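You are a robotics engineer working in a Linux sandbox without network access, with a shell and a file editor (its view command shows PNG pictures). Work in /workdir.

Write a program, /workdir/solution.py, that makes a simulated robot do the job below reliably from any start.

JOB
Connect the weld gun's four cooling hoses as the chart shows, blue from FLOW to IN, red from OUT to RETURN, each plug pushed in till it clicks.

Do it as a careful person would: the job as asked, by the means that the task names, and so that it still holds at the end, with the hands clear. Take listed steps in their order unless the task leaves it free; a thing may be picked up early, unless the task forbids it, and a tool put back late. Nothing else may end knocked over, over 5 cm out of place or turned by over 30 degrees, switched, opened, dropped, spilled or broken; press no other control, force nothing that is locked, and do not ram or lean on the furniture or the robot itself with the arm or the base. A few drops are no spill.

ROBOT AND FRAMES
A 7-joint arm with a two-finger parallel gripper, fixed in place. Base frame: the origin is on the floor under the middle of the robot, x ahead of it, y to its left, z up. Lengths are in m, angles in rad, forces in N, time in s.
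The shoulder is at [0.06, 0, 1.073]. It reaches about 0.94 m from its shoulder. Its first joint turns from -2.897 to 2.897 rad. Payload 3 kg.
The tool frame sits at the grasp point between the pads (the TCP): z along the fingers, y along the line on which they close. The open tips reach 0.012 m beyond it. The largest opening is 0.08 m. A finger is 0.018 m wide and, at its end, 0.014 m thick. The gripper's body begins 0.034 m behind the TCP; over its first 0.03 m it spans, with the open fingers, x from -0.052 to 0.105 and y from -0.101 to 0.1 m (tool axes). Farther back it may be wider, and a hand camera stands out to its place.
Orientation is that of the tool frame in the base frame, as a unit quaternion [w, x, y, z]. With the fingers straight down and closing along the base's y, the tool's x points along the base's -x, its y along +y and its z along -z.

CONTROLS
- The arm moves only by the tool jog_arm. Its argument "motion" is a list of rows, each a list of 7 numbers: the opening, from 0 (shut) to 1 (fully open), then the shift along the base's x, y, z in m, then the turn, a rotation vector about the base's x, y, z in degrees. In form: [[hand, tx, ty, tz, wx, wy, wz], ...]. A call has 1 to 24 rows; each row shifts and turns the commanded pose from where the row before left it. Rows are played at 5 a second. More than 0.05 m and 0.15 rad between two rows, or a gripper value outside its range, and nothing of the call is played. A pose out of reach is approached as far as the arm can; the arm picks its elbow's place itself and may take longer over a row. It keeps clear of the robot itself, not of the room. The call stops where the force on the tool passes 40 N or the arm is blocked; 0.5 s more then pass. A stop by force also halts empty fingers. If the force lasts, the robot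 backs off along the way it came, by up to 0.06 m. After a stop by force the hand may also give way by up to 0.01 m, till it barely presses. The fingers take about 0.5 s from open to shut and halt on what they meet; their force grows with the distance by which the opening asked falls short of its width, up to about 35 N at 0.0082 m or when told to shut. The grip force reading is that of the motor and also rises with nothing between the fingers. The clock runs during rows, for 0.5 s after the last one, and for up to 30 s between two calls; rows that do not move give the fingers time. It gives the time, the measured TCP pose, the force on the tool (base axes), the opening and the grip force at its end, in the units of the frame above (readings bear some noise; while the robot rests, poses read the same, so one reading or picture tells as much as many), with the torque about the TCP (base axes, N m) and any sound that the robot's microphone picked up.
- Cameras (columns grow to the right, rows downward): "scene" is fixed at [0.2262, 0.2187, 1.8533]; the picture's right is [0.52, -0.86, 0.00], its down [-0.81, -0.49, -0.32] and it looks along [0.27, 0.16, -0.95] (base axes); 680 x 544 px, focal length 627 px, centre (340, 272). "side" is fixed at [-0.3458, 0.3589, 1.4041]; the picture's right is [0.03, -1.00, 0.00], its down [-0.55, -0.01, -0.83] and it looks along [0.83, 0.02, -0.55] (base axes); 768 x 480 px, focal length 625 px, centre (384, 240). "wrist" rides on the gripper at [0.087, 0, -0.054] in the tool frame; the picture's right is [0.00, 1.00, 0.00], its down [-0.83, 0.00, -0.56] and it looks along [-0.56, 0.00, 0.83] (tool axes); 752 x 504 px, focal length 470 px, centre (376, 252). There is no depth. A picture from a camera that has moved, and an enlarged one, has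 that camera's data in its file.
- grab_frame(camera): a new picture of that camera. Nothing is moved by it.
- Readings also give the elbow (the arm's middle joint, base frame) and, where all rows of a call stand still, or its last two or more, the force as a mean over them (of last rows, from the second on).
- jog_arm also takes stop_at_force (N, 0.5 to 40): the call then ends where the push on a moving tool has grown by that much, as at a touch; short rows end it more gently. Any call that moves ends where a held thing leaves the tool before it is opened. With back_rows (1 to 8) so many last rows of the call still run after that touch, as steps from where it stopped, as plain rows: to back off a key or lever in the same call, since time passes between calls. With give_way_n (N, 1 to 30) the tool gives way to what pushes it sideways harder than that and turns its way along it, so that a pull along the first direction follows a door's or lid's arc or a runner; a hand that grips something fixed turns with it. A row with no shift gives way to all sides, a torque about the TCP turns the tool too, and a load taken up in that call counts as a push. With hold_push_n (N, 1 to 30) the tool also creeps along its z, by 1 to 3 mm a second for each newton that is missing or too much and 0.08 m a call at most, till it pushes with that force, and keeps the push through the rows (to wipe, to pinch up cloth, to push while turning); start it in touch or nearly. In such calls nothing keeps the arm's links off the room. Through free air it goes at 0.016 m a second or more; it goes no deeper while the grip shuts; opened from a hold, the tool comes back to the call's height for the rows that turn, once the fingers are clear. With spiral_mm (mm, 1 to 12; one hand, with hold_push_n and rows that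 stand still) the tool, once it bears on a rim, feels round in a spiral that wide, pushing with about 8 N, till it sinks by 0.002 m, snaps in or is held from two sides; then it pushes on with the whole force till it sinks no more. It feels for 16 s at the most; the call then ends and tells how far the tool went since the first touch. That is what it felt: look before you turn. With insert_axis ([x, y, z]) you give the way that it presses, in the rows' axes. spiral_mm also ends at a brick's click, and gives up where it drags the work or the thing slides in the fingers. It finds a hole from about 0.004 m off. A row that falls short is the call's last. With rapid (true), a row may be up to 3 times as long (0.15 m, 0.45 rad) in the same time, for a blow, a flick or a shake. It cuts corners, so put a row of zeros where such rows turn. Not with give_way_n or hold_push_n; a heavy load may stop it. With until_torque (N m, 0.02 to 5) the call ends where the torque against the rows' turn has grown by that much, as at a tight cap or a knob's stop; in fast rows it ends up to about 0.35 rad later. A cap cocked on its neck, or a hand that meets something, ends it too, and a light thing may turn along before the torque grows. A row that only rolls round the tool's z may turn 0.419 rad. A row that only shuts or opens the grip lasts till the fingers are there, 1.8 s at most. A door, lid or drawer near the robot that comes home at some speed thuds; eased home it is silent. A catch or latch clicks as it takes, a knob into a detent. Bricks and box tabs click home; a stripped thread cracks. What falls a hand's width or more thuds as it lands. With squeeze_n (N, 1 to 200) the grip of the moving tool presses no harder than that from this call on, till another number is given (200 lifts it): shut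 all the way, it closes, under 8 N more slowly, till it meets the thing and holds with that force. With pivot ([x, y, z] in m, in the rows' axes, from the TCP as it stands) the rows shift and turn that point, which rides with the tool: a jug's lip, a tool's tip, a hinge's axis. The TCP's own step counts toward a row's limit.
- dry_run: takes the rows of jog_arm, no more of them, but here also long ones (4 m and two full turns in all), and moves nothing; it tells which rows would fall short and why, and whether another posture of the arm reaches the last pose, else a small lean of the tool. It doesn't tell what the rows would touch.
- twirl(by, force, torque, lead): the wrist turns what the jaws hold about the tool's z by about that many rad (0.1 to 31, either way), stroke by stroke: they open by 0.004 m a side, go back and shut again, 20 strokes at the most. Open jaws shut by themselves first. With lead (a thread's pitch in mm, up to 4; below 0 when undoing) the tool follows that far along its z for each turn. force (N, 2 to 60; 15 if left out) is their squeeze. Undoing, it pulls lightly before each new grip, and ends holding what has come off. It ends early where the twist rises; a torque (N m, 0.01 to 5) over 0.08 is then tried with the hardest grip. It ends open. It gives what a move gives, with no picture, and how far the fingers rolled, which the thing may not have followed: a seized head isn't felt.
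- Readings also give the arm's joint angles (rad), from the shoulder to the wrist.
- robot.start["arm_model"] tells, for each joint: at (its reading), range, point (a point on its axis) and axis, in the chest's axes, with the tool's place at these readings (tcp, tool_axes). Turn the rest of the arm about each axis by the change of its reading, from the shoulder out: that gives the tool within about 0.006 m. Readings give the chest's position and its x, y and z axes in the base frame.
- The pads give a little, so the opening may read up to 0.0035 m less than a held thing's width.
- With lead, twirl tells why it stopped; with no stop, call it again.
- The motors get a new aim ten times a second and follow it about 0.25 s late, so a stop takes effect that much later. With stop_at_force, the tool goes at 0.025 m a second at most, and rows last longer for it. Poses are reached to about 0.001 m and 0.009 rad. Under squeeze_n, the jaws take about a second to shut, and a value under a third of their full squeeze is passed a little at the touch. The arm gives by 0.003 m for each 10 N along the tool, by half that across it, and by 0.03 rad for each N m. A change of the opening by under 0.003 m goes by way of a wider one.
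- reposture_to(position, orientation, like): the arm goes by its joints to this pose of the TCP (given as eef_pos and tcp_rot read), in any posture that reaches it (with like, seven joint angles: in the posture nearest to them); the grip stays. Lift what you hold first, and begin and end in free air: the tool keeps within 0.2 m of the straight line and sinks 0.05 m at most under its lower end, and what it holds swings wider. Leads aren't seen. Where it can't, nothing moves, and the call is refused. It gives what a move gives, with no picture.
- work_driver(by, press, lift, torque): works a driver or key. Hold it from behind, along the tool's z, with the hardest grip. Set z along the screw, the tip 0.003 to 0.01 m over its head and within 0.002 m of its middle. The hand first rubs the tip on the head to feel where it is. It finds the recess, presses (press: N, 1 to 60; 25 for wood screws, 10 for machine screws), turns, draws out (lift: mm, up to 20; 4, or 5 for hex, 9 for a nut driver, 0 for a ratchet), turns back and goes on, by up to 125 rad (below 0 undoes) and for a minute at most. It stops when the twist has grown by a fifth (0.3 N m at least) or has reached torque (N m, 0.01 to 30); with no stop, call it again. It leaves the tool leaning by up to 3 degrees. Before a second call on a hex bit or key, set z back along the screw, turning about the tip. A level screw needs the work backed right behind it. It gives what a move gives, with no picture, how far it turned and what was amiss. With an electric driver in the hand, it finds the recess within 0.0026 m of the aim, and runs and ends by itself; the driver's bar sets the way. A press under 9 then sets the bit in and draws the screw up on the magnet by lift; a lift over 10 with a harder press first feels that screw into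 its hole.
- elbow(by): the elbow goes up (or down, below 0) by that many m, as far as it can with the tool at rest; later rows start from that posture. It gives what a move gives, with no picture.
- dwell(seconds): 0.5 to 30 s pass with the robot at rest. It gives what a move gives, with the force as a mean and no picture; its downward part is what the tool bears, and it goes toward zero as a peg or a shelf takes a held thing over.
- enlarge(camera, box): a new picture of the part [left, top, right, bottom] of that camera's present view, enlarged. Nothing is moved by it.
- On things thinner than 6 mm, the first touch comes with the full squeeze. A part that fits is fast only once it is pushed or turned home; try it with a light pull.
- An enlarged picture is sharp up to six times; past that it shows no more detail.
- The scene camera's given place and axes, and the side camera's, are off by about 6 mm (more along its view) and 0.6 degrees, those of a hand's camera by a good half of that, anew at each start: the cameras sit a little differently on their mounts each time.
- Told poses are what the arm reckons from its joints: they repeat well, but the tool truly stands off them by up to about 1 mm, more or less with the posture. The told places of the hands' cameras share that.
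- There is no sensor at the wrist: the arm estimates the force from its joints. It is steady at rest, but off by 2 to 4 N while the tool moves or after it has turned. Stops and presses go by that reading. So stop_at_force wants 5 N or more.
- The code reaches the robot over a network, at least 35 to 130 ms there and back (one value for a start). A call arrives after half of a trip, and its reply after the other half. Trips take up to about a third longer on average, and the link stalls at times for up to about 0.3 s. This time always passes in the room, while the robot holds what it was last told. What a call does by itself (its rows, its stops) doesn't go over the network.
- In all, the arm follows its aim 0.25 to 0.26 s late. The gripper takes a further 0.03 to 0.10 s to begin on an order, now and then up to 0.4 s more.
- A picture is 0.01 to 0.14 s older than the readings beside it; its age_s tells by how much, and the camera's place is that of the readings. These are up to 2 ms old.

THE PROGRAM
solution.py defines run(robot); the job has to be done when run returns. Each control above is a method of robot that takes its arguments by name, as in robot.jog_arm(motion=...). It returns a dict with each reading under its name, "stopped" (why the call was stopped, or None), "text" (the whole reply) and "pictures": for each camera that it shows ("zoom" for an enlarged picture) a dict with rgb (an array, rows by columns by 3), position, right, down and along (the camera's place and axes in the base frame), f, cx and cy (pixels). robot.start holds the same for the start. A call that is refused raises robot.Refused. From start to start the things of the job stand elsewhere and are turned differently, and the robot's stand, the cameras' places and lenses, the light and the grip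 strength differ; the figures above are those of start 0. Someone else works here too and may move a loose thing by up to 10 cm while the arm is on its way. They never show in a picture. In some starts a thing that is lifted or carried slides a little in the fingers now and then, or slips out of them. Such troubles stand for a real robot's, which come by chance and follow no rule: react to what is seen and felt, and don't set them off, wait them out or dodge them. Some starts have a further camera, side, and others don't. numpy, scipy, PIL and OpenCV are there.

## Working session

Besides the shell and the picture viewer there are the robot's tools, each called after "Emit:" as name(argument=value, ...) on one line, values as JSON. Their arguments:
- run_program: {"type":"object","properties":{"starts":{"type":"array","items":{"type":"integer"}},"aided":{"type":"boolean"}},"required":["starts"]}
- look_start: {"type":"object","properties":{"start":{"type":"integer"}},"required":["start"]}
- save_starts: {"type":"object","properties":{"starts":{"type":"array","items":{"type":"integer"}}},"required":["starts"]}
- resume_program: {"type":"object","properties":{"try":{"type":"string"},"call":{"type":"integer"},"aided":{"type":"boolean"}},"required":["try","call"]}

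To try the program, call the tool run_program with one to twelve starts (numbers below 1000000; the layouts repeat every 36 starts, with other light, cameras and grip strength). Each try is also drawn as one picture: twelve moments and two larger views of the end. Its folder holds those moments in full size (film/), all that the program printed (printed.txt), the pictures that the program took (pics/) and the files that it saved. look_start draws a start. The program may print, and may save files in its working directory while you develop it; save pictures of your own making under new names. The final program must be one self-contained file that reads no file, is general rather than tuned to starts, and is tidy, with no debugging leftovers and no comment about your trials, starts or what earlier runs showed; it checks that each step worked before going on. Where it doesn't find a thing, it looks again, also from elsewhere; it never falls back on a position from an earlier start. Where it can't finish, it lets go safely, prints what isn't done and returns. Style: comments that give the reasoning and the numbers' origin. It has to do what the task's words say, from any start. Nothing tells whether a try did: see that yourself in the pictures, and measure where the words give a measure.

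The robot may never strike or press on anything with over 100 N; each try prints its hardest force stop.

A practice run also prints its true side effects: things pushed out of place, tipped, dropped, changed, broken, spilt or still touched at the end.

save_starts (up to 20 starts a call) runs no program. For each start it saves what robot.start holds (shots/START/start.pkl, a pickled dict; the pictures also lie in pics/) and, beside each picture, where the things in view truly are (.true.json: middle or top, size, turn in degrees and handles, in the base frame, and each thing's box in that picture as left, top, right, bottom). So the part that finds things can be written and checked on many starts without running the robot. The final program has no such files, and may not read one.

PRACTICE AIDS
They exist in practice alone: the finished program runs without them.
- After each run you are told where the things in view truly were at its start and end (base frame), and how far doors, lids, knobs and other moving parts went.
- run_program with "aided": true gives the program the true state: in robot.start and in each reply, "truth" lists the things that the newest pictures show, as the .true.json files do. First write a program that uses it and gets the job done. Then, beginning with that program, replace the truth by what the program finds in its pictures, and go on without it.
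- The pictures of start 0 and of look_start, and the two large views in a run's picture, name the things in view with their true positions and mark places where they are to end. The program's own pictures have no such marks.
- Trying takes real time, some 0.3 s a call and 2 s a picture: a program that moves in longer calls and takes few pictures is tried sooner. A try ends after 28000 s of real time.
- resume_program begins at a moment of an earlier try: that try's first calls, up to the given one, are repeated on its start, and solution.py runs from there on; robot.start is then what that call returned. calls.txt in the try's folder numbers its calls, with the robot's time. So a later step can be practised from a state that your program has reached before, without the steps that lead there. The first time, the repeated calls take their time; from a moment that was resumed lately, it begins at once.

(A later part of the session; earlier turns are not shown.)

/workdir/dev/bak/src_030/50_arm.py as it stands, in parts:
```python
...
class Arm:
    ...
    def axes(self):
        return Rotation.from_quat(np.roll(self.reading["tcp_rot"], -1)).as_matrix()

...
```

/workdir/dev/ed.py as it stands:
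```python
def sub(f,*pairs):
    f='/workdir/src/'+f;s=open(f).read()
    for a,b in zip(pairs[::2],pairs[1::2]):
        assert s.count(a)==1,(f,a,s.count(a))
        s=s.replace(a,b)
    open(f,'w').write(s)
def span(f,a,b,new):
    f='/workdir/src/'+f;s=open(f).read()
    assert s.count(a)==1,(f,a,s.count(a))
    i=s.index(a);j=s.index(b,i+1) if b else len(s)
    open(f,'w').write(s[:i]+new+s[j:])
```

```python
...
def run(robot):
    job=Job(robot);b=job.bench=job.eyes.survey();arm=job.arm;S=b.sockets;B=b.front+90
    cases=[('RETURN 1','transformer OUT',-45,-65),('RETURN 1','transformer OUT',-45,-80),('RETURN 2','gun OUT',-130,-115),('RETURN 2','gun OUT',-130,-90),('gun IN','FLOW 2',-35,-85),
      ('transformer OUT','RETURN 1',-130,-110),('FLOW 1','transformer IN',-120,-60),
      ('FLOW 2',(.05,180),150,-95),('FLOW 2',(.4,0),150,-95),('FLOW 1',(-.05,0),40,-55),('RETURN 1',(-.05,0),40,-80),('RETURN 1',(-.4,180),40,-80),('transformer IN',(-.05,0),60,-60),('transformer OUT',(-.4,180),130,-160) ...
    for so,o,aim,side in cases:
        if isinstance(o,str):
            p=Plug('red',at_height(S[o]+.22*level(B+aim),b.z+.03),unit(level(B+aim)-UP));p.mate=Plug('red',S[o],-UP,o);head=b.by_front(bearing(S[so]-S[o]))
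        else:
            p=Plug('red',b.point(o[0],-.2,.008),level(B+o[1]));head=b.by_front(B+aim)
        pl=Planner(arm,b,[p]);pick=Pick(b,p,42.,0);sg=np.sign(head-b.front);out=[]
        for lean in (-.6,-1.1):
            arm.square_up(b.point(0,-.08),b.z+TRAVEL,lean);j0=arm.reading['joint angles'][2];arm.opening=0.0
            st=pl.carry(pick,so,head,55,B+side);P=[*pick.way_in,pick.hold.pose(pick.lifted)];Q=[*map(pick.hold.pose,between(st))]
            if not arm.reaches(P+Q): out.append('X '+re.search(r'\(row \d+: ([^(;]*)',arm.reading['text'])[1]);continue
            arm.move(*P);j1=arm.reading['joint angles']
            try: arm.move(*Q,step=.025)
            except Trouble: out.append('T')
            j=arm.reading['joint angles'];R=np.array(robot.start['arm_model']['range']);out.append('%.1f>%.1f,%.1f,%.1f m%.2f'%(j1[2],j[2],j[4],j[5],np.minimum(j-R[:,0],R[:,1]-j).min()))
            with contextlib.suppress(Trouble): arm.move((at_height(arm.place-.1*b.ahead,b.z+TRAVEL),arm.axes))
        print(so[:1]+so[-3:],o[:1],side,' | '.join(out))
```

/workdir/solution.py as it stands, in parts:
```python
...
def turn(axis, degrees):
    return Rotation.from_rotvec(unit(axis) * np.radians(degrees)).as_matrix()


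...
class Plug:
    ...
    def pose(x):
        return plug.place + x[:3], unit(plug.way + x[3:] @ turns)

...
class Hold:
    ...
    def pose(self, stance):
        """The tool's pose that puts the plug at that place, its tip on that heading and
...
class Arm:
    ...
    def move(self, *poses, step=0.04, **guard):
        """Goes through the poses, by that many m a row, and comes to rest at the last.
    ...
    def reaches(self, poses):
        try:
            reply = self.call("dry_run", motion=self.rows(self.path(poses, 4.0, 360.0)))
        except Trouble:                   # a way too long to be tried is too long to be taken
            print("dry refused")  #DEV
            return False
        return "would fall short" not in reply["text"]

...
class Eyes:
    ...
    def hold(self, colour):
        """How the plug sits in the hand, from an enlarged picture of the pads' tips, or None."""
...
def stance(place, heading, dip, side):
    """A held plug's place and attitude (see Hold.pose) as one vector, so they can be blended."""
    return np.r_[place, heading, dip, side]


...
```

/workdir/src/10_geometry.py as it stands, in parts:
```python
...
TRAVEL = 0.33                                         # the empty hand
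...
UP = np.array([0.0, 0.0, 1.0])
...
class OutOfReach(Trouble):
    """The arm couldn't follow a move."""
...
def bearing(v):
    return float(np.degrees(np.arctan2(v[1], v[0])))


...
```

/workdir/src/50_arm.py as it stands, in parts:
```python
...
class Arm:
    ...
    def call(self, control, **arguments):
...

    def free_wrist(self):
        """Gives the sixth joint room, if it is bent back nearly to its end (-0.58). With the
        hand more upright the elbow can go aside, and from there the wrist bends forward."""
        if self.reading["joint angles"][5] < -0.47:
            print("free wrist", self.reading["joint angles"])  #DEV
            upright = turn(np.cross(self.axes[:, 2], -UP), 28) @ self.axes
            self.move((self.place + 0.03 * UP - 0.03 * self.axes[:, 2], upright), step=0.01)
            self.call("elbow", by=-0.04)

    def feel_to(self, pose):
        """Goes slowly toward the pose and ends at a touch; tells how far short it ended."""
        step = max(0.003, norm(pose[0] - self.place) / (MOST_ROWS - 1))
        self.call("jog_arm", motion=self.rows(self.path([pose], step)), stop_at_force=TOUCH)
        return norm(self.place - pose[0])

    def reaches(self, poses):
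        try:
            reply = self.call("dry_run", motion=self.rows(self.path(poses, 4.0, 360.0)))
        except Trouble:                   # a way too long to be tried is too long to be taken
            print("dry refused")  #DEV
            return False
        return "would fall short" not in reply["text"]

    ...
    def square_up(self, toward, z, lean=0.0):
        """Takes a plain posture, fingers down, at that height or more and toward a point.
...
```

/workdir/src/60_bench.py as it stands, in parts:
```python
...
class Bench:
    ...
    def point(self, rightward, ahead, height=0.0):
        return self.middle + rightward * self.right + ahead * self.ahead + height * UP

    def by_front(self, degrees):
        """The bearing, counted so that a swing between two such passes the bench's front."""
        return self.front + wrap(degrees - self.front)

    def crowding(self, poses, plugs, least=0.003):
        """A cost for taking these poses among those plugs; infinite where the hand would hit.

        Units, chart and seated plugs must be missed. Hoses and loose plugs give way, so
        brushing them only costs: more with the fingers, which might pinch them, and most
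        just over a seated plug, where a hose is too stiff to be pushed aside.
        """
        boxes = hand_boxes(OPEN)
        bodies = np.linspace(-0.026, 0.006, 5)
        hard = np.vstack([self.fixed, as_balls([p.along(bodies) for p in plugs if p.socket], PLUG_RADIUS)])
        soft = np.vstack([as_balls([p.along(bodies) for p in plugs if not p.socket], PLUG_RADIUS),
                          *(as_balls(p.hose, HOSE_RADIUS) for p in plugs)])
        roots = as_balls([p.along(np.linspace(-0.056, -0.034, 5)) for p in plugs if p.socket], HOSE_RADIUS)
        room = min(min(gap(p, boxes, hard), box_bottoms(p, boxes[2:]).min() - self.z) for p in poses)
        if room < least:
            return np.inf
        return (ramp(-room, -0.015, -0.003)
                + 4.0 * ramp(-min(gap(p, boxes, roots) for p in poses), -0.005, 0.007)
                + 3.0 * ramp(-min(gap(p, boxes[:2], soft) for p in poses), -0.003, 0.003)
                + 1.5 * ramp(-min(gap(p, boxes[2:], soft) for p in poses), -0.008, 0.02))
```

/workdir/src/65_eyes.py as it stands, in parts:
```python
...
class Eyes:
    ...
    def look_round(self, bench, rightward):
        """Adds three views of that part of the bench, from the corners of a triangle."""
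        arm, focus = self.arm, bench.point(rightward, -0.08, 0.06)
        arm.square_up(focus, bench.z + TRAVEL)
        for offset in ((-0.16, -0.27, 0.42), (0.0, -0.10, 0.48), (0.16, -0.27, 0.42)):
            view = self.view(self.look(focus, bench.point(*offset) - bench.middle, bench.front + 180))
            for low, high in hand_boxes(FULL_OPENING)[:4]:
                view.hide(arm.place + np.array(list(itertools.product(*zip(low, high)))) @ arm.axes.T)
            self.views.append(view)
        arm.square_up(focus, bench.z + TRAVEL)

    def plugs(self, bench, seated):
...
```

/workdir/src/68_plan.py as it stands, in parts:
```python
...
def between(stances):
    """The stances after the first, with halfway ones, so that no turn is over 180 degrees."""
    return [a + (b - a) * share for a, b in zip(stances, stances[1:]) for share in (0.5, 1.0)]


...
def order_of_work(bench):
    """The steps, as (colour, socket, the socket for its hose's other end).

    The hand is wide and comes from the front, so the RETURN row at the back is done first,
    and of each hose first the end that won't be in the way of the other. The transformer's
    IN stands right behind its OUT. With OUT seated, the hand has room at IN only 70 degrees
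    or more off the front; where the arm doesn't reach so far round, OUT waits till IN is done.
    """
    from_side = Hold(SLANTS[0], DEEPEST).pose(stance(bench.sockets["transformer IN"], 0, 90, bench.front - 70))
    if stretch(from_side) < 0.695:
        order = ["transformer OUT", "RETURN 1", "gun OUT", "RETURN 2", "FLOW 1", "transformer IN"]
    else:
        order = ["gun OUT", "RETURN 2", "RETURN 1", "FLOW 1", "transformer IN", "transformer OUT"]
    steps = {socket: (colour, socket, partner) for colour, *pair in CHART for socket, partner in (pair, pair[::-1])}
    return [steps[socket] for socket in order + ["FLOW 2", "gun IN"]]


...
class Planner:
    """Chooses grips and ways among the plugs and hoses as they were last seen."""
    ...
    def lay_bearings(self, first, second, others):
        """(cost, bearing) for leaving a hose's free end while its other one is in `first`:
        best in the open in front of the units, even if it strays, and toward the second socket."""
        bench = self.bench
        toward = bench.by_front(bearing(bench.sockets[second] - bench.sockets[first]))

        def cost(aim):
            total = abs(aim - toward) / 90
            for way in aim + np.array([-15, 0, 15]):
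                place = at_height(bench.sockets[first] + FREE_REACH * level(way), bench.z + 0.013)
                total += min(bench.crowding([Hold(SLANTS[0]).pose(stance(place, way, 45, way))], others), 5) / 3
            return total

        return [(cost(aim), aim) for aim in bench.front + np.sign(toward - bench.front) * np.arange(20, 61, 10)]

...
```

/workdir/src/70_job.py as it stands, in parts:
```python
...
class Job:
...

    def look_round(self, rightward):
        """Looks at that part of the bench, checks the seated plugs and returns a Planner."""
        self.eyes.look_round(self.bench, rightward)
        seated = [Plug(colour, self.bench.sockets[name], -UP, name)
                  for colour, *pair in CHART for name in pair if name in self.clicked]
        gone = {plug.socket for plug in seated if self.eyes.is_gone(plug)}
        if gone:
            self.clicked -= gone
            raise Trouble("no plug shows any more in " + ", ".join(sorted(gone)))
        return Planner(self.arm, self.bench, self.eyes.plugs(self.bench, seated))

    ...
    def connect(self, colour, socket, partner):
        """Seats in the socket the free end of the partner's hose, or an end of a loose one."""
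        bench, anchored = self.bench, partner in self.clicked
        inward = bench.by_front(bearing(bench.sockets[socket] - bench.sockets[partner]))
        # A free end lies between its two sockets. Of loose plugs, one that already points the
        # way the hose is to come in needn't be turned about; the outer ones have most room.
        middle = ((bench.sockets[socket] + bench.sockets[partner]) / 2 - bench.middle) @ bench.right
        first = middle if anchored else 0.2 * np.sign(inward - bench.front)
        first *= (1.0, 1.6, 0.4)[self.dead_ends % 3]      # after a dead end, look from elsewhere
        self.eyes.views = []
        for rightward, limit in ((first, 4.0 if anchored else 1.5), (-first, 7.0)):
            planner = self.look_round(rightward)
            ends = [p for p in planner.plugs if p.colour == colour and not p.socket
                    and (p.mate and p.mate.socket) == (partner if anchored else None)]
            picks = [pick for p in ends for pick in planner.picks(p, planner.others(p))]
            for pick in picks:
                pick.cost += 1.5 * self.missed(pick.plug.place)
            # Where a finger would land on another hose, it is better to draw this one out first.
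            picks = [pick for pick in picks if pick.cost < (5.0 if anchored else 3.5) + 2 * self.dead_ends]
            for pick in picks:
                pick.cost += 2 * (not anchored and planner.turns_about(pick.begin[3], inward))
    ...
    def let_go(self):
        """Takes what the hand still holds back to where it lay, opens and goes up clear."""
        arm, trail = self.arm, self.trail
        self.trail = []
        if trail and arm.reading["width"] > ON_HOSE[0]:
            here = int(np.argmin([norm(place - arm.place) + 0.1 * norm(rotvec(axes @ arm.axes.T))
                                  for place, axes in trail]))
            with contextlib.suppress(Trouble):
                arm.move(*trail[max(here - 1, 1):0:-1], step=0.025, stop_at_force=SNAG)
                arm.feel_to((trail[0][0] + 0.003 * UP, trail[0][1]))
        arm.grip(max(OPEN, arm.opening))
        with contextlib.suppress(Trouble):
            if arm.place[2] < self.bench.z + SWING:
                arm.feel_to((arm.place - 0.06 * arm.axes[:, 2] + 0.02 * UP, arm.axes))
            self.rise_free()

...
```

Emit:
run_program(starts=[35,12,9])

```text
start 35: the program ran to its end; ended at 689 s after 246 calls; force stops 0; side effects: none; picture: runs/039_start35/film.png
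truly, at the start (base frame, m): blue hose middle [0.33, 0.476, 0.744]; blue hose plug middle [0.204, 0.606, 0.748], turned -135.0 degrees; blue hose plug middle [0.456, 0.345, 0.748], turned -135.0 degrees; red hose middle [0.464, 0.545, 0.744]; red hose plug middle [0.343, 0.679, 0.748], turned -137.0 degrees; red hose plug middle [0.584, 0.409, 0.748], turned -137.0 degrees; blue hose middle [0.72, 0.227, 0.744]; blue hose plug middle [0.571, 0.328, 0.748], turned -123.0 degrees; blue hose plug middle [0.869, 0.123, 0.748], turned -124.0 degrees; red hose middle [0.702, 0.167, 0.744]; red hose plug middle [0.547, 0.262, 0.748], turned -121.0 degrees; red hose plug middle [0.855, 0.071, 0.748], turned -121.0 degrees
truly, at the end (base frame, m): blue hose middle [0.33, 0.476, 0.744]; blue hose plug middle [0.204, 0.606, 0.748], turned -135.0 degrees; blue hose plug middle [0.456, 0.345, 0.748], turned -135.0 degrees; red hose middle [0.464, 0.545, 0.744]; red hose plug middle [0.343, 0.679, 0.748], turned -137.0 degrees; red hose plug middle [0.584, 0.409, 0.748], turned -137.0 degrees; blue hose middle [0.72, 0.227, 0.744]; blue hose plug middle [0.571, 0.328, 0.748], turned -123.0 degrees; blue hose plug middle [0.869, 0.123, 0.748], turned -124.0 degrees; red hose middle [0.702, 0.167, 0.744]; red hose plug middle [0.547, 0.262, 0.748], turned -121.0 degrees; red hose plug middle [0.855, 0.071, 0.748], turned -121.0 degrees
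 survey [0.6371 0.4968 0.7398] -135.0 [-1.8 -0.8  4.5  3.1  3.7 -0.3 -0.   0.4 -0.3 -0.2 -0.2  0.7 -0.2] 9 [0.01 0.02]
RN 1 t -65 -0.4>0.7,0.4,-0.0 m0.54 | -0.7>-0.1,1.6,0.4 m0.87
RN 1 t -80 -0.4>0.4,0.1,-0.2 m0.35 | -0.7>0.4,0.1,-0.2 m0.35
RN 2 g -115 -0.4>-0.6,1.1,-0.1 m0.52 | -0.6>-0.6,1.2,-0.0 m0.54
RN 2 g -90 -0.4>0.1,1.7,-0.0 m0.57 | -0.7>-0.3,1.8,0.1 m0.73
g IN F -85 -0.5>0.0,1.6,0.2 m0.78 | -0.7>-0.2,1.7,0.3 m0.88
tOUT R -110 -0.3>-0.8,0.2,-0.1 m0.50 | -0.5>-0.8,0.5,-0.1 m0.52
FW 1 t -60 -0.2>0.9,0.2,-0.1 m0.48 | -0.5>0.9,0.7,-0.1 m0.50
FW 2 (0.05,) -95 -0.6>-0.5,2.2,0.2 m0.62 | -0.8>-0.8,2.2,0.4 m0.64
FW 2 (0.4,) -95 -0.7>-0.2,2.3,0.1 m0.52 | -0.8>-0.4,2.3,0.2 m0.59
FW 1 (-0.05,) -55 -0.4>-0.0,1.6,0.5 m1.04 | -0.6>-0.2,1.7,0.6 m1.03
RN 1 (-0.05,) -80 -0.3>0.8,-1.8,0.1 m0.58 | -0.6>0.8,-1.8,0.1 m0.57
RN 1 (-0.4,) -80 -0.1>-1.7,-2.2,0.7 m-0.00 | -0.5>-1.7,-2.2,0.7 m0.00
t IN (-0.05,) -60 -0.4>1.1,-1.6,0.3 m0.40 | -0.6>-0.5,1.8,0.5 m0.83
tOUT (-0.4,) -160 -0.1>-1.0,0.0,0.9 m0.42 | -0.5>-1.0,0.1,0.9 m0.44
tOUT (-0.05,) -160 -0.3>2.1,0.1,0.9 m0.47 | -0.6>2.1,0.1,0.9 m0.47
gOUT (0.4,) -30 -0.7>0.1,0.8,1.2 m0.56 | -0.8>-0.0,0.9,1.3 m0.56
gOUT (0.05,) -30 -0.5>-1.8,-0.6,1.1 m0.00 | -0.8>-1.6,-0.8,1.2 m0.00
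t IN F -160 -0.2>-0.6,-0.3,1.1 m0.34 | -0.5>-0.9,-0.0,1.1 m0.43

start 12: the program ran to its end; ended at 733 s after 248 calls; force stops 0; side effects: none; picture: runs/039_start12/film.png
truly, at the start (base frame, m): blue hose middle [0.223, 0.368, 0.744]; blue hose plug middle [0.094, 0.495, 0.748], turned -134.0 degrees; blue hose plug middle [0.351, 0.24, 0.748], turned -134.0 degrees; red hose middle [0.392, 0.374, 0.744]; red hose plug middle [0.27, 0.508, 0.748], turned -135.0 degrees; red hose plug middle [0.502, 0.228, 0.748], turned -146.0 degrees; blue hose middle [0.577, 0.184, 0.744]; blue hose plug middle [0.472, 0.332, 0.748], turned -147.0 degrees; blue hose plug middle [0.69, 0.042, 0.748], turned -140.0 degrees; red hose middle [0.681, 0.035, 0.744]; red hose plug middle [0.526, 0.13, 0.748], turned -119.0 degrees; red hose plug middle [0.839, -0.051, 0.748], turned -119.0 degrees
truly, at the end (base frame, m): blue hose middle [0.223, 0.368, 0.744]; blue hose plug middle [0.094, 0.495, 0.748], turned -134.0 degrees; blue hose plug middle [0.351, 0.24, 0.748], turned -134.0 degrees; red hose middle [0.392, 0.374, 0.744]; red hose plug middle [0.27, 0.508, 0.748], turned -135.0 degrees; red hose plug middle [0.502, 0.228, 0.748], turned -146.0 degrees; blue hose middle [0.577, 0.184, 0.744]; blue hose plug middle [0.472, 0.332, 0.748], turned -147.0 degrees; blue hose plug middle [0.69, 0.042, 0.748], turned -140.0 degrees; red hose middle [0.681, 0.035, 0.744]; red hose plug middle [0.526, 0.13, 0.748], turned -119.0 degrees; red hose plug middle [0.839, -0.051, 0.748], turned -119.0 degrees; hose chart middle [0.734, 0.492, 0.873], turned -33.0 degrees
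 survey [0.5674 0.355  0.7406] -135.0 [ 0.8 -5.5  2.1 -4.5  4.4 -5.1 -0.   0.3  0.3 -0.2 -0.3 -0.1 -0.6] 7 [ 0.01 -0.01]
RN 1 t -65 -0.7>-0.9,2.1,0.8 m0.79 | -2.1>-2.0,-1.9,0.3 m0.31
RN 1 t -80 -0.7>-1.0,2.3,0.7 m0.59 | -2.1>-1.9,-2.3,0.5 m0.33
RN 2 g -115 -0.5>-0.8,2.6,0.1 m0.25 | -0.7>-0.9,2.5,0.2 m0.37
RN 2 g -90 -0.5>-0.6,2.3,0.4 m0.54 | -0.7>-2.1,0.6,-0.6 m0.00
g IN F -85 -0.7>-0.4,2.0,0.5 m0.86 | -2.1>-2.0,-1.9,0.3 m0.35
tOUT R -110 -0.2>-0.4,0.9,-0.5 m0.06 | -0.5>-0.2,1.0,-0.6 m0.01
FW 1 t -60 -0.1>-0.0,1.9,0.5 m0.80 | -0.4>-0.3,1.9,0.6 m0.79
FW 2 (0.05,) -95 T | -0.6>-2.1,0.1,-0.6 m-0.00 | -0.9>-1.0,2.5,0.6 m0.41
FW 2 (0.4,) -95 -0.9>0.0,2.7,0.3 m0.12 | -0.9>-0.2,2.7,0.3 m0.19
FW 1 (-0.05,) -55 -0.4>-2.5,-2.0,-0.3 m0.03 | -0.7>-2.5,-1.9,-0.4 m0.02
RN 1 (-0.05,) -80 -0.4>-2.1,-2.3,0.3 m0.24 | -0.7>-2.1,-2.3,0.3 m0.24
RN 1 (-0.4,) -80 -0.1>-1.9,-2.3,0.5 m0.36 | -0.5>-1.9,-2.3,0.5 m0.36
t IN (-0.05,) -60 -0.4>1.2,-2.1,0.4 m0.37 | -0.7>-2.0,-2.1,0.3 m0.08
tOUT (-0.4,) -160 -0.1>2.0,0.0,0.6 m0.41 | -0.5>2.0,0.0,0.6 m0.40
tOUT (-0.05,) -160 -0.4>2.0,0.0,0.6 m0.40 | -0.7>2.0,0.1,0.6 m0.41
gOUT (0.4,) -30 -0.9>-0.0,0.9,1.2 m0.95 | -0.9>-0.2,1.0,1.3 m0.94
gOUT (0.05,) -30 -0.6>-1.8,-0.6,1.0 m0.25 | -0.9>-2.3,0.2,0.9 m0.24
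t IN F -160 -0.1>-0.9,-0.4,0.7 m0.18 | -0.4>-0.9,-0.3,0.7 m0.21

start 9: the program ran to its end; ended at 665 s after 238 calls; force stops 0; side effects: none; picture: runs/039_start9/film.png
truly, at the start (base frame, m): blue hose middle [0.207, 0.543, 0.744]; blue hose plug middle [0.07, 0.661, 0.748], turned -130.0 degrees; blue hose plug middle [0.342, 0.422, 0.748], turned -130.0 degrees; red hose middle [0.298, 0.633, 0.744]; red hose plug middle [0.196, 0.782, 0.748], turned -145.0 degrees; red hose plug middle [0.399, 0.483, 0.748], turned -145.0 degrees; blue hose middle [0.626, 0.232, 0.744]; blue hose plug middle [0.507, 0.368, 0.748], turned -138.0 degrees; blue hose plug middle [0.744, 0.095, 0.748], turned -138.0 degrees; red hose middle [0.504, 0.205, 0.744]; red hose plug middle [0.373, 0.329, 0.748], turned -133.0 degrees; red hose plug middle [0.634, 0.078, 0.748], turned -133.0 degrees
truly, at the end (base frame, m): blue hose middle [0.207, 0.543, 0.744]; blue hose plug middle [0.07, 0.661, 0.748], turned -130.0 degrees; blue hose plug middle [0.342, 0.422, 0.748], turned -130.0 degrees; red hose middle [0.298, 0.633, 0.744]; red hose plug middle [0.196, 0.782, 0.748], turned -145.0 degrees; red hose plug middle [0.399, 0.483, 0.748], turned -145.0 degrees; blue hose middle [0.626, 0.232, 0.744]; blue hose plug middle [0.507, 0.368, 0.748], turned -138.0 degrees; blue hose plug middle [0.744, 0.095, 0.748], turned -138.0 degrees; red hose middle [0.504, 0.205, 0.744]; red hose plug middle [0.373, 0.329, 0.748], turned -133.0 degrees; red hose plug middle [0.634, 0.078, 0.748], turned -133.0 degrees; hose chart middle [0.654, 0.773, 0.873], turned -55.0 degrees
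 survey [0.5318 0.5319 0.7404] -135.0 [ 3.3  3.2 -2.7  1.  -0.4  1.  -0.   0.1 -0.1  0.3  0.9 -0.3  0.2] 10 [0.03 0.05]
RN 1 t -65 -0.4>0.5,-0.5,-0.3 m0.31 | -0.7>0.6,0.1,-0.3 m0.32
RN 1 t -80 -0.4>-0.1,-0.4,-0.4 m0.19 | -0.7>0.1,-0.0,-0.4 m0.21
RN 2 g -115 -0.4>0.0,1.7,-0.5 m0.08 | -0.6>-0.3,2.1,-0.4 m0.21
RN 2 g -90 -0.4>-0.2,2.4,0.0 m0.42 | -0.6>-0.4,2.3,0.1 m0.60
g IN F -85 -0.6>-0.4,2.1,0.3 m0.73 | -2.2>-2.1,-2.1,0.3 m0.14
tOUT R -110 -0.2>-0.9,-0.2,0.0 m0.61 | -0.5>-0.9,0.3,0.0 m0.61
FW 1 t -60 -0.1>0.7,-0.2,-0.3 m0.26 | -0.4>0.8,0.1,-0.3 m0.26
FW 2 (0.05,) -95 -0.5>-1.1,2.3,0.4 m0.52 | T | -0.8>-2.2,2.8,0.2 m0.00
FW 2 (0.4,) -95 -0.7>-0.4,2.9,0.1 m0.01 | -0.9>-0.5,2.7,0.1 m0.15
FW 1 (-0.05,) -55 -0.3>0.9,-1.8,0.0 m0.60 | -0.6>0.9,-1.8,0.0 m0.59
RN 1 (-0.05,) -80 -0.3>0.7,-2.2,0.2 m0.47 | -0.6>0.7,-2.2,0.2 m0.46
RN 1 (-0.4,) -80 -0.1>0.7,-2.2,0.2 m0.46 | -0.4>0.7,-2.2,0.2 m0.47
t IN (-0.05,) -60 -0.3>0.4,-1.6,-0.1 m0.47 | -0.6>1.0,-1.9,0.3 m0.50
tOUT (-0.4,) -160 -0.1>-1.0,0.1,1.1 m0.38 | -0.5>-1.0,0.1,1.1 m0.38
tOUT (-0.05,) -160 X the arm would meet the robot's body | X the arm would meet the robot's body
gOUT (0.4,) -30 -0.7>-0.1,1.1,1.1 m0.92 | -0.9>-0.3,1.2,1.1 m0.90
gOUT (0.05,) -30 -0.5>-1.8,-0.7,0.8 m0.22 | -0.8>-0.8,1.6,1.4 m0.70
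t IN F -160 -0.2>-0.5,-0.4,1.3 m0.21 | -0.5>-0.8,-0.1,1.2 m0.31
```

```bash
cd /workdir && python3 - <<'E'
s=open('dev/ghost.py').read()
i=s.index('    cases=');j=s.index('    for so,o')
s=s[:i]+"""    cases=[('RETURN 1','transformer OUT',a,sd) for a in (-40,-65) for sd in (-60,-70)]+[('RETURN 2','gun OUT',a,sd) for a in (-115,-140) for sd in (-105,-115)]+[('FLOW 2',(.05,180),150,-95),('FLOW 2',(.1,180),150,-105),('FLOW 1','transformer IN',-120,-60)]
"""+s[j:]
s=s.replace("for lean in (-.6,-1.1):","for lean in (0,-.5,.6):")
s=s.replace("            arm.move(*P);j1","            arm.move(*P);h=pick.hold.pose(stance(S[so],0,90,B+side));ok=arm.reaches(Q+[h]+[(h[0],turn(h[1][:,k],a)@h[1]) for k,a in ((0,7),(1,7),(0,-7),(1,-7))]);j1")
s=s.replace("out.append('%.1f>%.1f,%.1f,%.1f m%.2f'%(j1[2],","out.append('%s %.1f,%.1f,%.1f m%.2f'%('ok' if ok else 'NO',")
open('dev/ghost.py','w').write(s)
E
cat src/*.py dev/hooks.py dev/ghost.py > solution.py
```

```text
(no output)
```

Emit:
run_program(starts=[22,32])

```text
start 22: the program ran to its end; ended at 549 s after 245 calls; force stops 0; side effects: none; picture: runs/040_start22/film.png
truly, at the start (base frame, m): blue hose middle [0.239, 0.646, 0.744]; blue hose plug middle [0.099, 0.761, 0.748], turned -129.0 degrees; blue hose plug middle [0.378, 0.53, 0.748], turned 50.0 degrees; red hose middle [0.349, 0.594, 0.744]; red hose plug middle [0.259, 0.752, 0.748], turned -140.0 degrees; red hose plug middle [0.469, 0.456, 0.748], turned -144.0 degrees; blue hose middle [0.568, 0.282, 0.744]; blue hose plug middle [0.432, 0.4, 0.748], turned -130.0 degrees; blue hose plug middle [0.704, 0.162, 0.748], turned -130.0 degrees; red hose middle [0.559, 0.183, 0.744]; red hose plug middle [0.452, 0.329, 0.748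], turned -143.0 degrees; red hose plug middle [0.665, 0.036, 0.748], turned -143.0 degrees
truly, at the end (base frame, m): blue hose middle [0.239, 0.646, 0.744]; blue hose plug middle [0.099, 0.761, 0.748], turned -129.0 degrees; blue hose plug middle [0.378, 0.53, 0.748], turned 50.0 degrees; red hose middle [0.349, 0.594, 0.744]; red hose plug middle [0.259, 0.752, 0.748], turned -140.0 degrees; red hose plug middle [0.469, 0.456, 0.748], turned -144.0 degrees; blue hose middle [0.568, 0.282, 0.744]; blue hose plug middle [0.432, 0.4, 0.748], turned -130.0 degrees; blue hose plug middle [0.704, 0.162, 0.748], turned -130.0 degrees; red hose middle [0.559, 0.183, 0.744]; red hose plug middle [0.452, 0.329, 0.748], turned -143.0 degrees; red hose plug middle [0.665, 0.036, 0.748], turned -143.0 degrees; hose chart middle [0.706, 0.679, 0.873], turned -60.0 degrees
 survey [0.5664 0.4969 0.7402] -135.0 [ 2.7 -2.2  0.6  4.4 -0.1 -5.1  0.   0.5  1.  -0.7  2.7 -2.3 -0.5] 9 [-0.01  0.04]
RN 1 t -60 ok 0.7,-0.4,-0.1 m0.44 | ok 0.8,0.2,-0.1 m0.44 | ok 0.7,-1.1,-0.1 m0.52
RN 1 t -70 ok 0.3,-0.8,-0.3 m0.27 | ok 0.5,-0.2,-0.3 m0.30 | ok 0.1,-1.1,-0.4 m0.22
RN 1 t -60 ok -0.0,-1.8,-0.5 m0.04 | ok 0.8,-1.1,-0.1 m0.52 | ok 0.2,-2.1,-0.4 m0.14
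RN 1 t -70 ok 0.4,-2.3,-0.2 m0.37 | ok 0.1,-1.2,-0.4 m0.21 | ok 0.4,-2.1,-0.2 m0.41
RN 2 g -105 ok -0.4,2.5,-0.1 m0.41 | ok -0.4,2.4,-0.1 m0.49 | ok 0.1,0.9,-0.4 m0.16
RN 2 g -115 ok 0.0,1.5,-0.5 m0.13 | ok -0.3,2.1,-0.3 m0.29 | ok -0.5,0.8,-0.2 m0.35
RN 2 g -105 ok -0.1,0.7,-0.4 m0.21 | ok -0.4,2.5,-0.1 m0.38 | ok -0.3,0.2,-0.3 m0.23
RN 2 g -115 ok -0.6,0.5,-0.2 m0.35 | ok -0.5,1.3,-0.2 m0.39 | ok -0.7,-0.0,-0.2 m0.35
FW 2 (0.05,) -95 ok -0.5,2.6,0.2 m0.25 | T | ok -2.1,0.1,-0.6 m0.00 | ok -0.3,2.8,0.1 m0.05
FW 2 (0.1,) -105 ok -0.6,2.8,0.1 m0.11 | ok -0.8,2.5,0.2 m0.41 | ok -0.6,2.8,0.0 m0.06
FW 1 t -60 ok 0.7,-0.5,-0.3 m0.31 | ok 0.8,-0.1,-0.3 m0.31 | ok 0.5,-1.0,-0.3 m0.28

start 32: the program ran to its end; ended at 539 s after 241 calls; force stops 0; side effects: none; picture: runs/040_start32/film.png
truly, at the start (base frame, m): blue hose middle [0.225, 0.602, 0.744]; blue hose plug middle [0.105, 0.738, 0.748], turned -138.0 degrees; blue hose plug middle [0.344, 0.466, 0.748], turned -138.0 degrees; red hose middle [0.281, 0.642, 0.744]; red hose plug middle [0.144, 0.761, 0.748], turned -130.0 degrees; red hose plug middle [0.416, 0.522, 0.748], turned -130.0 degrees; blue hose middle [0.671, 0.309, 0.744]; blue hose plug middle [0.529, 0.422, 0.748], turned -128.0 degrees; blue hose plug middle [0.811, 0.194, 0.748], turned -128.0 degrees; red hose middle [0.579, 0.29, 0.744]; red hose plug middle [0.463, 0.428, 0.748], turned -139.0 degrees; red hose plug middle [0.695, 0.15, 0.748], turned -139.0 degrees
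truly, at the end (base frame, m): blue hose middle [0.225, 0.602, 0.744]; blue hose plug middle [0.105, 0.738, 0.748], turned -138.0 degrees; blue hose plug middle [0.344, 0.466, 0.748], turned -138.0 degrees; red hose middle [0.281, 0.642, 0.744]; red hose plug middle [0.144, 0.761, 0.748], turned -130.0 degrees; red hose plug middle [0.416, 0.522, 0.748], turned -130.0 degrees; blue hose middle [0.671, 0.309, 0.744]; blue hose plug middle [0.529, 0.422, 0.748], turned -128.0 degrees; blue hose plug middle [0.811, 0.194, 0.748], turned -128.0 degrees; red hose middle [0.579, 0.29, 0.744]; red hose plug middle [0.463, 0.428, 0.748], turned -139.0 degrees; red hose plug middle [0.695, 0.15, 0.748], turned -139.0 degrees; hose chart middle [0.686, 0.756, 0.873], turned -39.0 degrees
 survey [0.5671 0.5673 0.7402] -135.0 [ 1.9  2.4  4.2  1.6 -6.7 -1.5 -0.  -0.   0.1 -0.1  0.1 -0.2  0.2] 10 [-0.01 -0.  ]
RN 1 t -60 ok 0.7,-0.4,-0.1 m0.52 | ok 0.7,0.1,-0.1 m0.51 | ok 0.7,-0.8,-0.0 m0.57
RN 1 t -70 ok 0.4,-0.6,-0.2 m0.40 | ok 0.4,-0.1,-0.2 m0.38 | ok -0.3,-1.8,-0.5 m0.10
RN 1 t -60 ok 0.8,-1.0,0.0 m0.55 | ok 0.7,-0.6,-0.0 m0.53 | ok 0.7,-0.8,-0.0 m0.57
RN 1 t -70 ok -0.2,-1.9,-0.5 m0.13 | ok 0.3,-0.9,-0.2 m0.41 | ok -0.2,-1.9,-0.4 m0.13
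RN 2 g -105 ok -0.4,1.2,-0.1 m0.47 | ok 0.1,2.0,-0.4 m0.13 | ok -0.4,0.5,-0.2 m0.40
RN 2 g -115 ok -0.7,0.7,-0.0 m0.55 | ok -0.8,1.0,0.0 m0.55 | ok -0.7,0.2,-0.1 m0.51
RN 2 g -105 ok -0.4,0.3,-0.2 m0.39 | ok -0.4,1.0,-0.1 m0.43 | ok -0.5,-0.1,-0.2 m0.39
RN 2 g -115 ok -0.7,0.1,-0.1 m0.51 | ok -0.7,0.6,-0.0 m0.54 | ok -0.7,-0.5,-0.0 m0.53
FW 2 (0.05,) -95 ok -0.3,2.6,-0.0 m0.24 | ok -0.5,2.4,0.0 m0.42 | ok -0.3,2.8,-0.0 m0.09
FW 2 (0.1,) -105 ok -0.5,2.7,-0.1 m0.16 | ok -0.6,2.5,-0.1 m0.40 | ok -0.7,2.2,-0.0 m0.56
FW 1 t -60 ok 0.6,-0.5,-0.2 m0.35 | ok 0.7,-0.1,-0.2 m0.36 | ok 0.6,-0.9,-0.2 m0.37
```

```bash
cd /workdir && python3 - <<'E'
exec(open('/workdir/dev/ed.py').read())
span('50_arm.py','    def free_wrist','    def feel_to','''    def free_wrist(self):
        """Gives the sixth joint room, if it is bent back nearly to its end (-0.58). With the
        hand more upright the elbow can go aside, and from there the wrist bends forward.
        That is no help if the fifth joint has rolled the wrist over."""
        roll, bend = self.reading["joint angles"][4:6]
        if bend < -0.47 and abs(roll) < 1.2:
            print("free wrist", self.reading["joint angles"])  #DEV
            upright = turn(np.cross(self.axes[:, 2], -UP), 28) @ self.axes
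            self.move((self.place + 0.03 * UP - 0.03 * self.axes[:, 2], upright), step=0.01)
            self.call("elbow", by=-0.04)
        elif bend < -0.52:
            print("free wrist", self.reading["joint angles"])  #DEV
            raise OutOfReach("the wrist has no room left to push")

''')
sub('50_arm.py','''    def reaches(self''','''    def edge_to(self, place):
        """Goes to a place by feel, and lets the hand turn where a joint's end makes it."""
        for _ in range(12):
            if self.feel_to((place, self.axes)) < 0.01 or self.reading["stopped"]:
                return

    def reaches(self''')
sub('65_eyes.py','''            self.views.append(view)
        arm.square_up(focus, bench.z + TRAVEL)
''','''            self.views.append(view)
''')
sub('68_plan.py','"RETURN 1", "FLOW 1", "transformer IN", "transformer OUT"]','"transformer IN", "RETURN 1", "FLOW 1", "transformer OUT"]',
 "round, OUT waits till IN is done.","round, both back sockets come first.",
'''best in the open in front of the units, even if it strays, and toward the second socket."""
''','''best in the open in front of the units, even if it strays, and toward the second socket.
        Only the hose in the transformer's IN waits on the outer side, clear of the other sockets."""
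''',
'''bench.sockets[first]))

        def cost(aim)''','''bench.sockets[first]))
        if first == "transformer IN":
            toward = bench.front - 30

        def cost(aim)''')
sub('70_job.py','''    def look_round(self, rightward):
        """Looks at that part of the bench, checks the seated plugs and returns a Planner."""
        self.eyes.look_round(self.bench, rightward)
''','''    def look_round(self, rightward, lean=0.0):
        """Looks at that part of the bench, checks the seated plugs and returns a Planner."""
        self.eyes.look_round(self.bench, rightward)
        self.arm.square_up(self.bench.point(rightward, -0.08), self.bench.z + TRAVEL, lean)
''',
'''            planner = self.look_round(rightward)
            ends''','''            planner = self.look_round(rightward, lean)
            ends''',
'''        self.eyes.views = []
        for rightward, limit''','''        # On the short way of a free end the wrist keeps most room if the elbow sets out leaning
        # left. After a miss it sets out otherwise.
        lean = (-0.5, 0.0, 0.5)[(len(self.misses) + (not anchored)) % 3]
        self.eyes.views = []
        for rightward, limit''',
'''                arm.feel_to((trail[0][0] + 0.003 * UP, trail[0][1]))
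''','''            arm.edge_to(trail[1][0])
            arm.edge_to(trail[0][0] + 0.003 * UP)
''')
E
python3 - <<'E'
exec(open('/workdir/dev/ed.py').read())
# one place tells on which bearing a hose leaves a socket
sub('68_plan.py','''best in the open in front of the units, even if it strays, and toward the second socket.
        Only the hose in the transformer's IN waits on the outer side, clear of the other sockets."""
        bench = self.bench
        toward = bench.by_front(bearing(bench.sockets[second] - bench.sockets[first]))
        if first == "transformer IN":
            toward = bench.front - 30
''','''best in the open in front of the units, even if it strays."""
        bench = self.bench
        toward = bench.waiting_side(first, second)
''')
sub('60_bench.py','''    def crowding(self''','''    def heading(self, start, end):
        return self.by_front(bearing(self.sockets[end] - self.sockets[start]))

    def waiting_side(self, first, second):
        """The bearing toward which a hose with one end seated is best left: its second socket's.
        Only the hose in the transformer's IN waits on the outer side, for others come between."""
        return self.front - 30 if first == "transformer IN" else self.heading(first, second)

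    def crowding(self''')
sub('70_job.py','''        inward = bench.by_front(bearing(bench.sockets[socket] - bench.sockets[partner]))
''','''        inward = bench.heading(partner, socket)
        if not anchored:
            inward = bench.by_front(bench.waiting_side(socket, partner) + 180)
''')
E
dev/build.sh
```

```text
1530 solution.py
```

Emit:
run_program(starts=[68,40,71,72,45,55])

```text
start 68: the program ran to its end; ended at 568 s after 317 calls; force stops 0; side effects: none; picture: runs/041_start68/film.png
truly, at the start (base frame, m): blue hose middle [0.225, 0.602, 0.744]; blue hose plug middle [0.105, 0.738, 0.748], turned -138.0 degrees; blue hose plug middle [0.344, 0.466, 0.748], turned -138.0 degrees; red hose middle [0.281, 0.642, 0.744]; red hose plug middle [0.144, 0.761, 0.748], turned -130.0 degrees; red hose plug middle [0.416, 0.522, 0.748], turned -130.0 degrees; blue hose middle [0.671, 0.309, 0.744]; blue hose plug middle [0.529, 0.422, 0.748], turned -128.0 degrees; blue hose plug middle [0.811, 0.194, 0.748], turned -128.0 degrees; red hose middle [0.579, 0.29, 0.744]; red hose plug middle [0.463, 0.428, 0.748], turned -139.0 degrees; red hose plug middle [0.695, 0.15, 0.748], turned -139.0 degrees
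truly, at the end (base frame, m): blue hose middle [0.484, 0.633, 0.909]; blue hose plug middle [0.519, 0.57, 0.809], turned -120.0 degrees; blue hose plug middle [0.451, 0.723, 0.831], turned 116.0 degrees; red hose middle [0.474, 0.651, 0.909]; red hose plug middle [0.408, 0.681, 0.831], turned -118.0 degrees; red hose plug middle [0.564, 0.615, 0.809], turned 66.0 degrees; blue hose middle [0.611, 0.51, 0.906]; blue hose plug middle [0.57, 0.519, 0.809], turned -130.0 degrees; blue hose plug middle [0.669, 0.462, 0.815], turned 33.0 degrees; red hose middle [0.653, 0.504, 0.901]; red hose plug middle [0.615, 0.564, 0.809], turned -147.0 degrees; red hose plug middle [0.709, 0.422, 0.815], turned 119.0 degrees
free wrist [1.025, 1.223, -0.054, 0.822, 2.192, -0.569, -1.772]
trying again: the wrist has no room left to push
all four hoses are connected

start 40: the program ran to its end; ended at 499 s after 281 calls; force stops 0; side effects: none; picture: runs/041_start40/film.png
truly, at the start (base frame, m): blue hose middle [0.343, 0.449, 0.744]; blue hose plug middle [0.226, 0.587, 0.748], turned -139.0 degrees; blue hose plug middle [0.459, 0.31, 0.748], turned -139.0 degrees; red hose middle [0.305, 0.595, 0.744]; red hose plug middle [0.18, 0.725, 0.748], turned -135.0 degrees; red hose plug middle [0.43, 0.463, 0.748], turned -135.0 degrees; blue hose middle [0.741, 0.271, 0.744]; blue hose plug middle [0.601, 0.384, 0.748], turned -135.0 degrees; blue hose plug middle [0.854, 0.126, 0.748], turned -135.0 degrees; red hose middle [0.632, 0.308, 0.744]; red hose plug middle [0.495, 0.426, 0.748], turned -130.0 degrees; red hose plug middle [0.768, 0.188, 0.748], turned -130.0 degrees
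truly, at the end (base frame, m): blue hose middle [0.518, 0.598, 0.909]; blue hose plug middle [0.554, 0.535, 0.809], turned -130.0 degrees; blue hose plug middle [0.486, 0.688, 0.831], turned 113.0 degrees; red hose middle [0.509, 0.615, 0.909]; red hose plug middle [0.443, 0.645, 0.831], turned -120.0 degrees; red hose plug middle [0.599, 0.58, 0.809], turned 56.0 degrees; blue hose middle [0.66, 0.466, 0.91]; blue hose plug middle [0.705, 0.426, 0.815], turned -174.0 degrees; blue hose plug middle [0.605, 0.484, 0.809], turned 40.0 degrees; red hose middle [0.693, 0.477, 0.899]; red hose plug middle [0.65, 0.529, 0.809], turned -140.0 degrees; red hose plug middle [0.745, 0.387, 0.815], turned 106.0 degrees
free wrist [1.59, 1.171, -1.114, 1.796, -0.876, -0.552, 1.738]
all four hoses are connected

start 71: the program ran to its end; ended at 548 s after 309 calls; force stops 0; side effects: none; picture: runs/041_start71/film.png
truly, at the start (base frame, m): blue hose middle [0.33, 0.476, 0.744]; blue hose plug middle [0.204, 0.606, 0.748], turned -135.0 degrees; blue hose plug middle [0.456, 0.345, 0.748], turned -135.0 degrees; red hose middle [0.464, 0.545, 0.744]; red hose plug middle [0.343, 0.679, 0.748], turned -137.0 degrees; red hose plug middle [0.584, 0.409, 0.748], turned -137.0 degrees; blue hose middle [0.72, 0.227, 0.744]; blue hose plug middle [0.571, 0.328, 0.748], turned -123.0 degrees; blue hose plug middle [0.869, 0.123, 0.748], turned -124.0 degrees; red hose middle [0.702, 0.167, 0.744]; red hose plug middle [0.547, 0.262, 0.748], turned -121.0 degrees; red hose plug middle [0.855, 0.071, 0.748], turned -121.0 degrees
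truly, at the end (base frame, m): blue hose middle [0.554, 0.562, 0.909]; blue hose plug middle [0.59, 0.499, 0.809], turned -109.0 degrees; blue hose plug middle [0.521, 0.653, 0.831], turned 117.0 degrees; red hose middle [0.545, 0.579, 0.909]; red hose plug middle [0.479, 0.61, 0.831], turned -125.0 degrees; red hose plug middle [0.635, 0.544, 0.809], turned 53.0 degrees; blue hose middle [0.681, 0.439, 0.906]; blue hose plug middle [0.64, 0.448, 0.809], turned -142.0 degrees; blue hose plug middle [0.74, 0.391, 0.815], turned 38.0 degrees; red hose middle [0.728, 0.436, 0.901]; red hose plug middle [0.686, 0.494, 0.809], turned -177.0 degrees; red hose plug middle [0.78, 0.351, 0.815], turned 96.0 degrees
draw [-107 -110    4] [-220.    0. -220.] [-107 -191   12] [-223.    0. -223.] 0.0 1.032738676704553
all four hoses are connected

start 72: the program ran to its end; ended at 457 s after 272 calls; force stops 0; side effects: none; picture: runs/041_start72/film.png
truly, at the start (base frame, m): blue hose middle [0.295, 0.593, 0.744]; blue hose plug middle [0.206, 0.751, 0.748], turned -150.0 degrees; blue hose plug middle [0.383, 0.435, 0.748], turned -150.0 degrees; red hose middle [0.359, 0.609, 0.744]; red hose plug middle [0.271, 0.767, 0.748], turned -150.0 degrees; red hose plug middle [0.446, 0.45, 0.748], turned -150.0 degrees; blue hose middle [0.645, 0.28, 0.744]; blue hose plug middle [0.498, 0.385, 0.748], turned -125.0 degrees; blue hose plug middle [0.791, 0.173, 0.748], turned -125.0 degrees; red hose middle [0.692, 0.141, 0.744]; red hose plug middle [0.582, 0.284, 0.748], turned -142.0 degrees; red hose plug middle [0.8, -0.004, 0.748], turned -142.0 degrees
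truly, at the end (base frame, m): blue hose middle [0.555, 0.563, 0.909]; blue hose plug middle [0.589, 0.499, 0.809], turned -162.0 degrees; blue hose plug middle [0.521, 0.653, 0.831], turned 126.0 degrees; red hose middle [0.546, 0.584, 0.909]; red hose plug middle [0.479, 0.61, 0.831], turned -121.0 degrees; red hose plug middle [0.635, 0.544, 0.809], turned 66.0 degrees; blue hose middle [0.682, 0.439, 0.906]; blue hose plug middle [0.64, 0.448, 0.809], turned -144.0 degrees; blue hose plug middle [0.74, 0.391, 0.815], turned 45.0 degrees; red hose middle [0.727, 0.432, 0.901]; red hose plug middle [0.686, 0.493, 0.809], turned 165.0 degrees; red hose plug middle [0.78, 0.351, 0.815], turned 101.0 degrees
free wrist [1.354, 0.96, -0.799, 1.906, -0.539, -0.494, 1.101]
all four hoses are connected

start 45: the program ran to its end; ended at 580 s after 321 calls; force stops 0; side effects: none; picture: runs/041_start45/film.png
truly, at the start (base frame, m): blue hose middle [0.207, 0.543, 0.744]; blue hose plug middle [0.07, 0.661, 0.748], turned -130.0 degrees; blue hose plug middle [0.342, 0.422, 0.748], turned -130.0 degrees; red hose middle [0.298, 0.633, 0.744]; red hose plug middle [0.196, 0.782, 0.748], turned -145.0 degrees; red hose plug middle [0.399, 0.483, 0.748], turned -145.0 degrees; blue hose middle [0.626, 0.232, 0.744]; blue hose plug middle [0.507, 0.368, 0.748], turned -138.0 degrees; blue hose plug middle [0.744, 0.095, 0.748], turned -138.0 degrees; red hose middle [0.504, 0.205, 0.744]; red hose plug middle [0.373, 0.329, 0.748], turned -133.0 degrees; red hose plug middle [0.634, 0.078, 0.748], turned -133.0 degrees
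truly, at the end (base frame, m): blue hose middle [0.604, 0.445, 0.9]; blue hose plug middle [0.535, 0.484, 0.809], turned -40.0 degrees; blue hose plug middle [0.634, 0.426, 0.815], turned 41.0 degrees; red hose middle [0.439, 0.615, 0.909]; red hose plug middle [0.373, 0.646, 0.831], turned -121.0 degrees; red hose plug middle [0.529, 0.58, 0.809], turned 54.0 degrees; blue hose middle [0.447, 0.598, 0.909]; blue hose plug middle [0.484, 0.534, 0.809], turned -135.0 degrees; blue hose plug middle [0.415, 0.688, 0.831], turned 111.0 degrees; red hose middle [0.628, 0.477, 0.9]; red hose plug middle [0.58, 0.529, 0.809], turned -155.0 degrees; red hose plug middle [0.674, 0.387, 0.815], turned 122.0 degrees
draw [-125 -118    4] [-229.    0. -229.] [ -67 -193   12] [-216.    0. -216.] 0.0 0.5689580104462484
free wrist [0.948, 0.714, -0.188, 2.087, -0.508, -0.567, 0.374]
all four hoses are connected

start 55: the program ran to its end; ended at 637 s after 335 calls; force stops 0; side effects: none; picture: runs/041_start55/film.png
truly, at the start (base frame, m): blue hose middle [0.219, 0.51, 0.744]; blue hose plug middle [0.105, 0.65, 0.748], turned -140.0 degrees; blue hose plug middle [0.332, 0.369, 0.748], turned -140.0 degrees; red hose middle [0.31, 0.556, 0.744]; red hose plug middle [0.164, 0.662, 0.748], turned -125.0 degrees; red hose plug middle [0.456, 0.448, 0.748], turned -125.0 degrees; blue hose middle [0.687, 0.263, 0.744]; blue hose plug middle [0.537, 0.363, 0.748], turned -123.0 degrees; blue hose plug middle [0.837, 0.161, 0.748], turned -123.0 degrees; red hose middle [0.589, 0.21, 0.744]; red hose plug middle [0.457, 0.333, 0.748], turned -132.0 degrees; red hose plug middle [0.72, 0.084, 0.748], turned -132.0 degrees
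truly, at the end (base frame, m): blue hose middle [0.448, 0.597, 0.909]; blue hose plug middle [0.483, 0.534, 0.809], turned -101.0 degrees; blue hose plug middle [0.415, 0.688, 0.831], turned 122.0 degrees; red hose middle [0.439, 0.615, 0.909]; red hose plug middle [0.373, 0.646, 0.831], turned -127.0 degrees; red hose plug middle [0.529, 0.58, 0.809], turned 54.0 degrees; blue hose middle [0.578, 0.471, 0.907]; blue hose plug middle [0.634, 0.426, 0.815], turned -175.0 degrees; blue hose plug middle [0.534, 0.484, 0.809], turned 42.0 degrees; red hose middle [0.619, 0.467, 0.901]; red hose plug middle [0.58, 0.529, 0.809], turned -170.0 degrees; red hose plug middle [0.674, 0.387, 0.815], turned 117.0 degrees
draw [ -89 -141    4] [-198.    0. -198.] [ -93 -195   12] [-211.    0. -211.] 0.0 0.7242201647051965
draw [426 -55   4] [-213.    0. -213.] [ 358 -166   12] [-223.    0. -223.] 0.0 0.48341149076364637
all four hoses are connected
```

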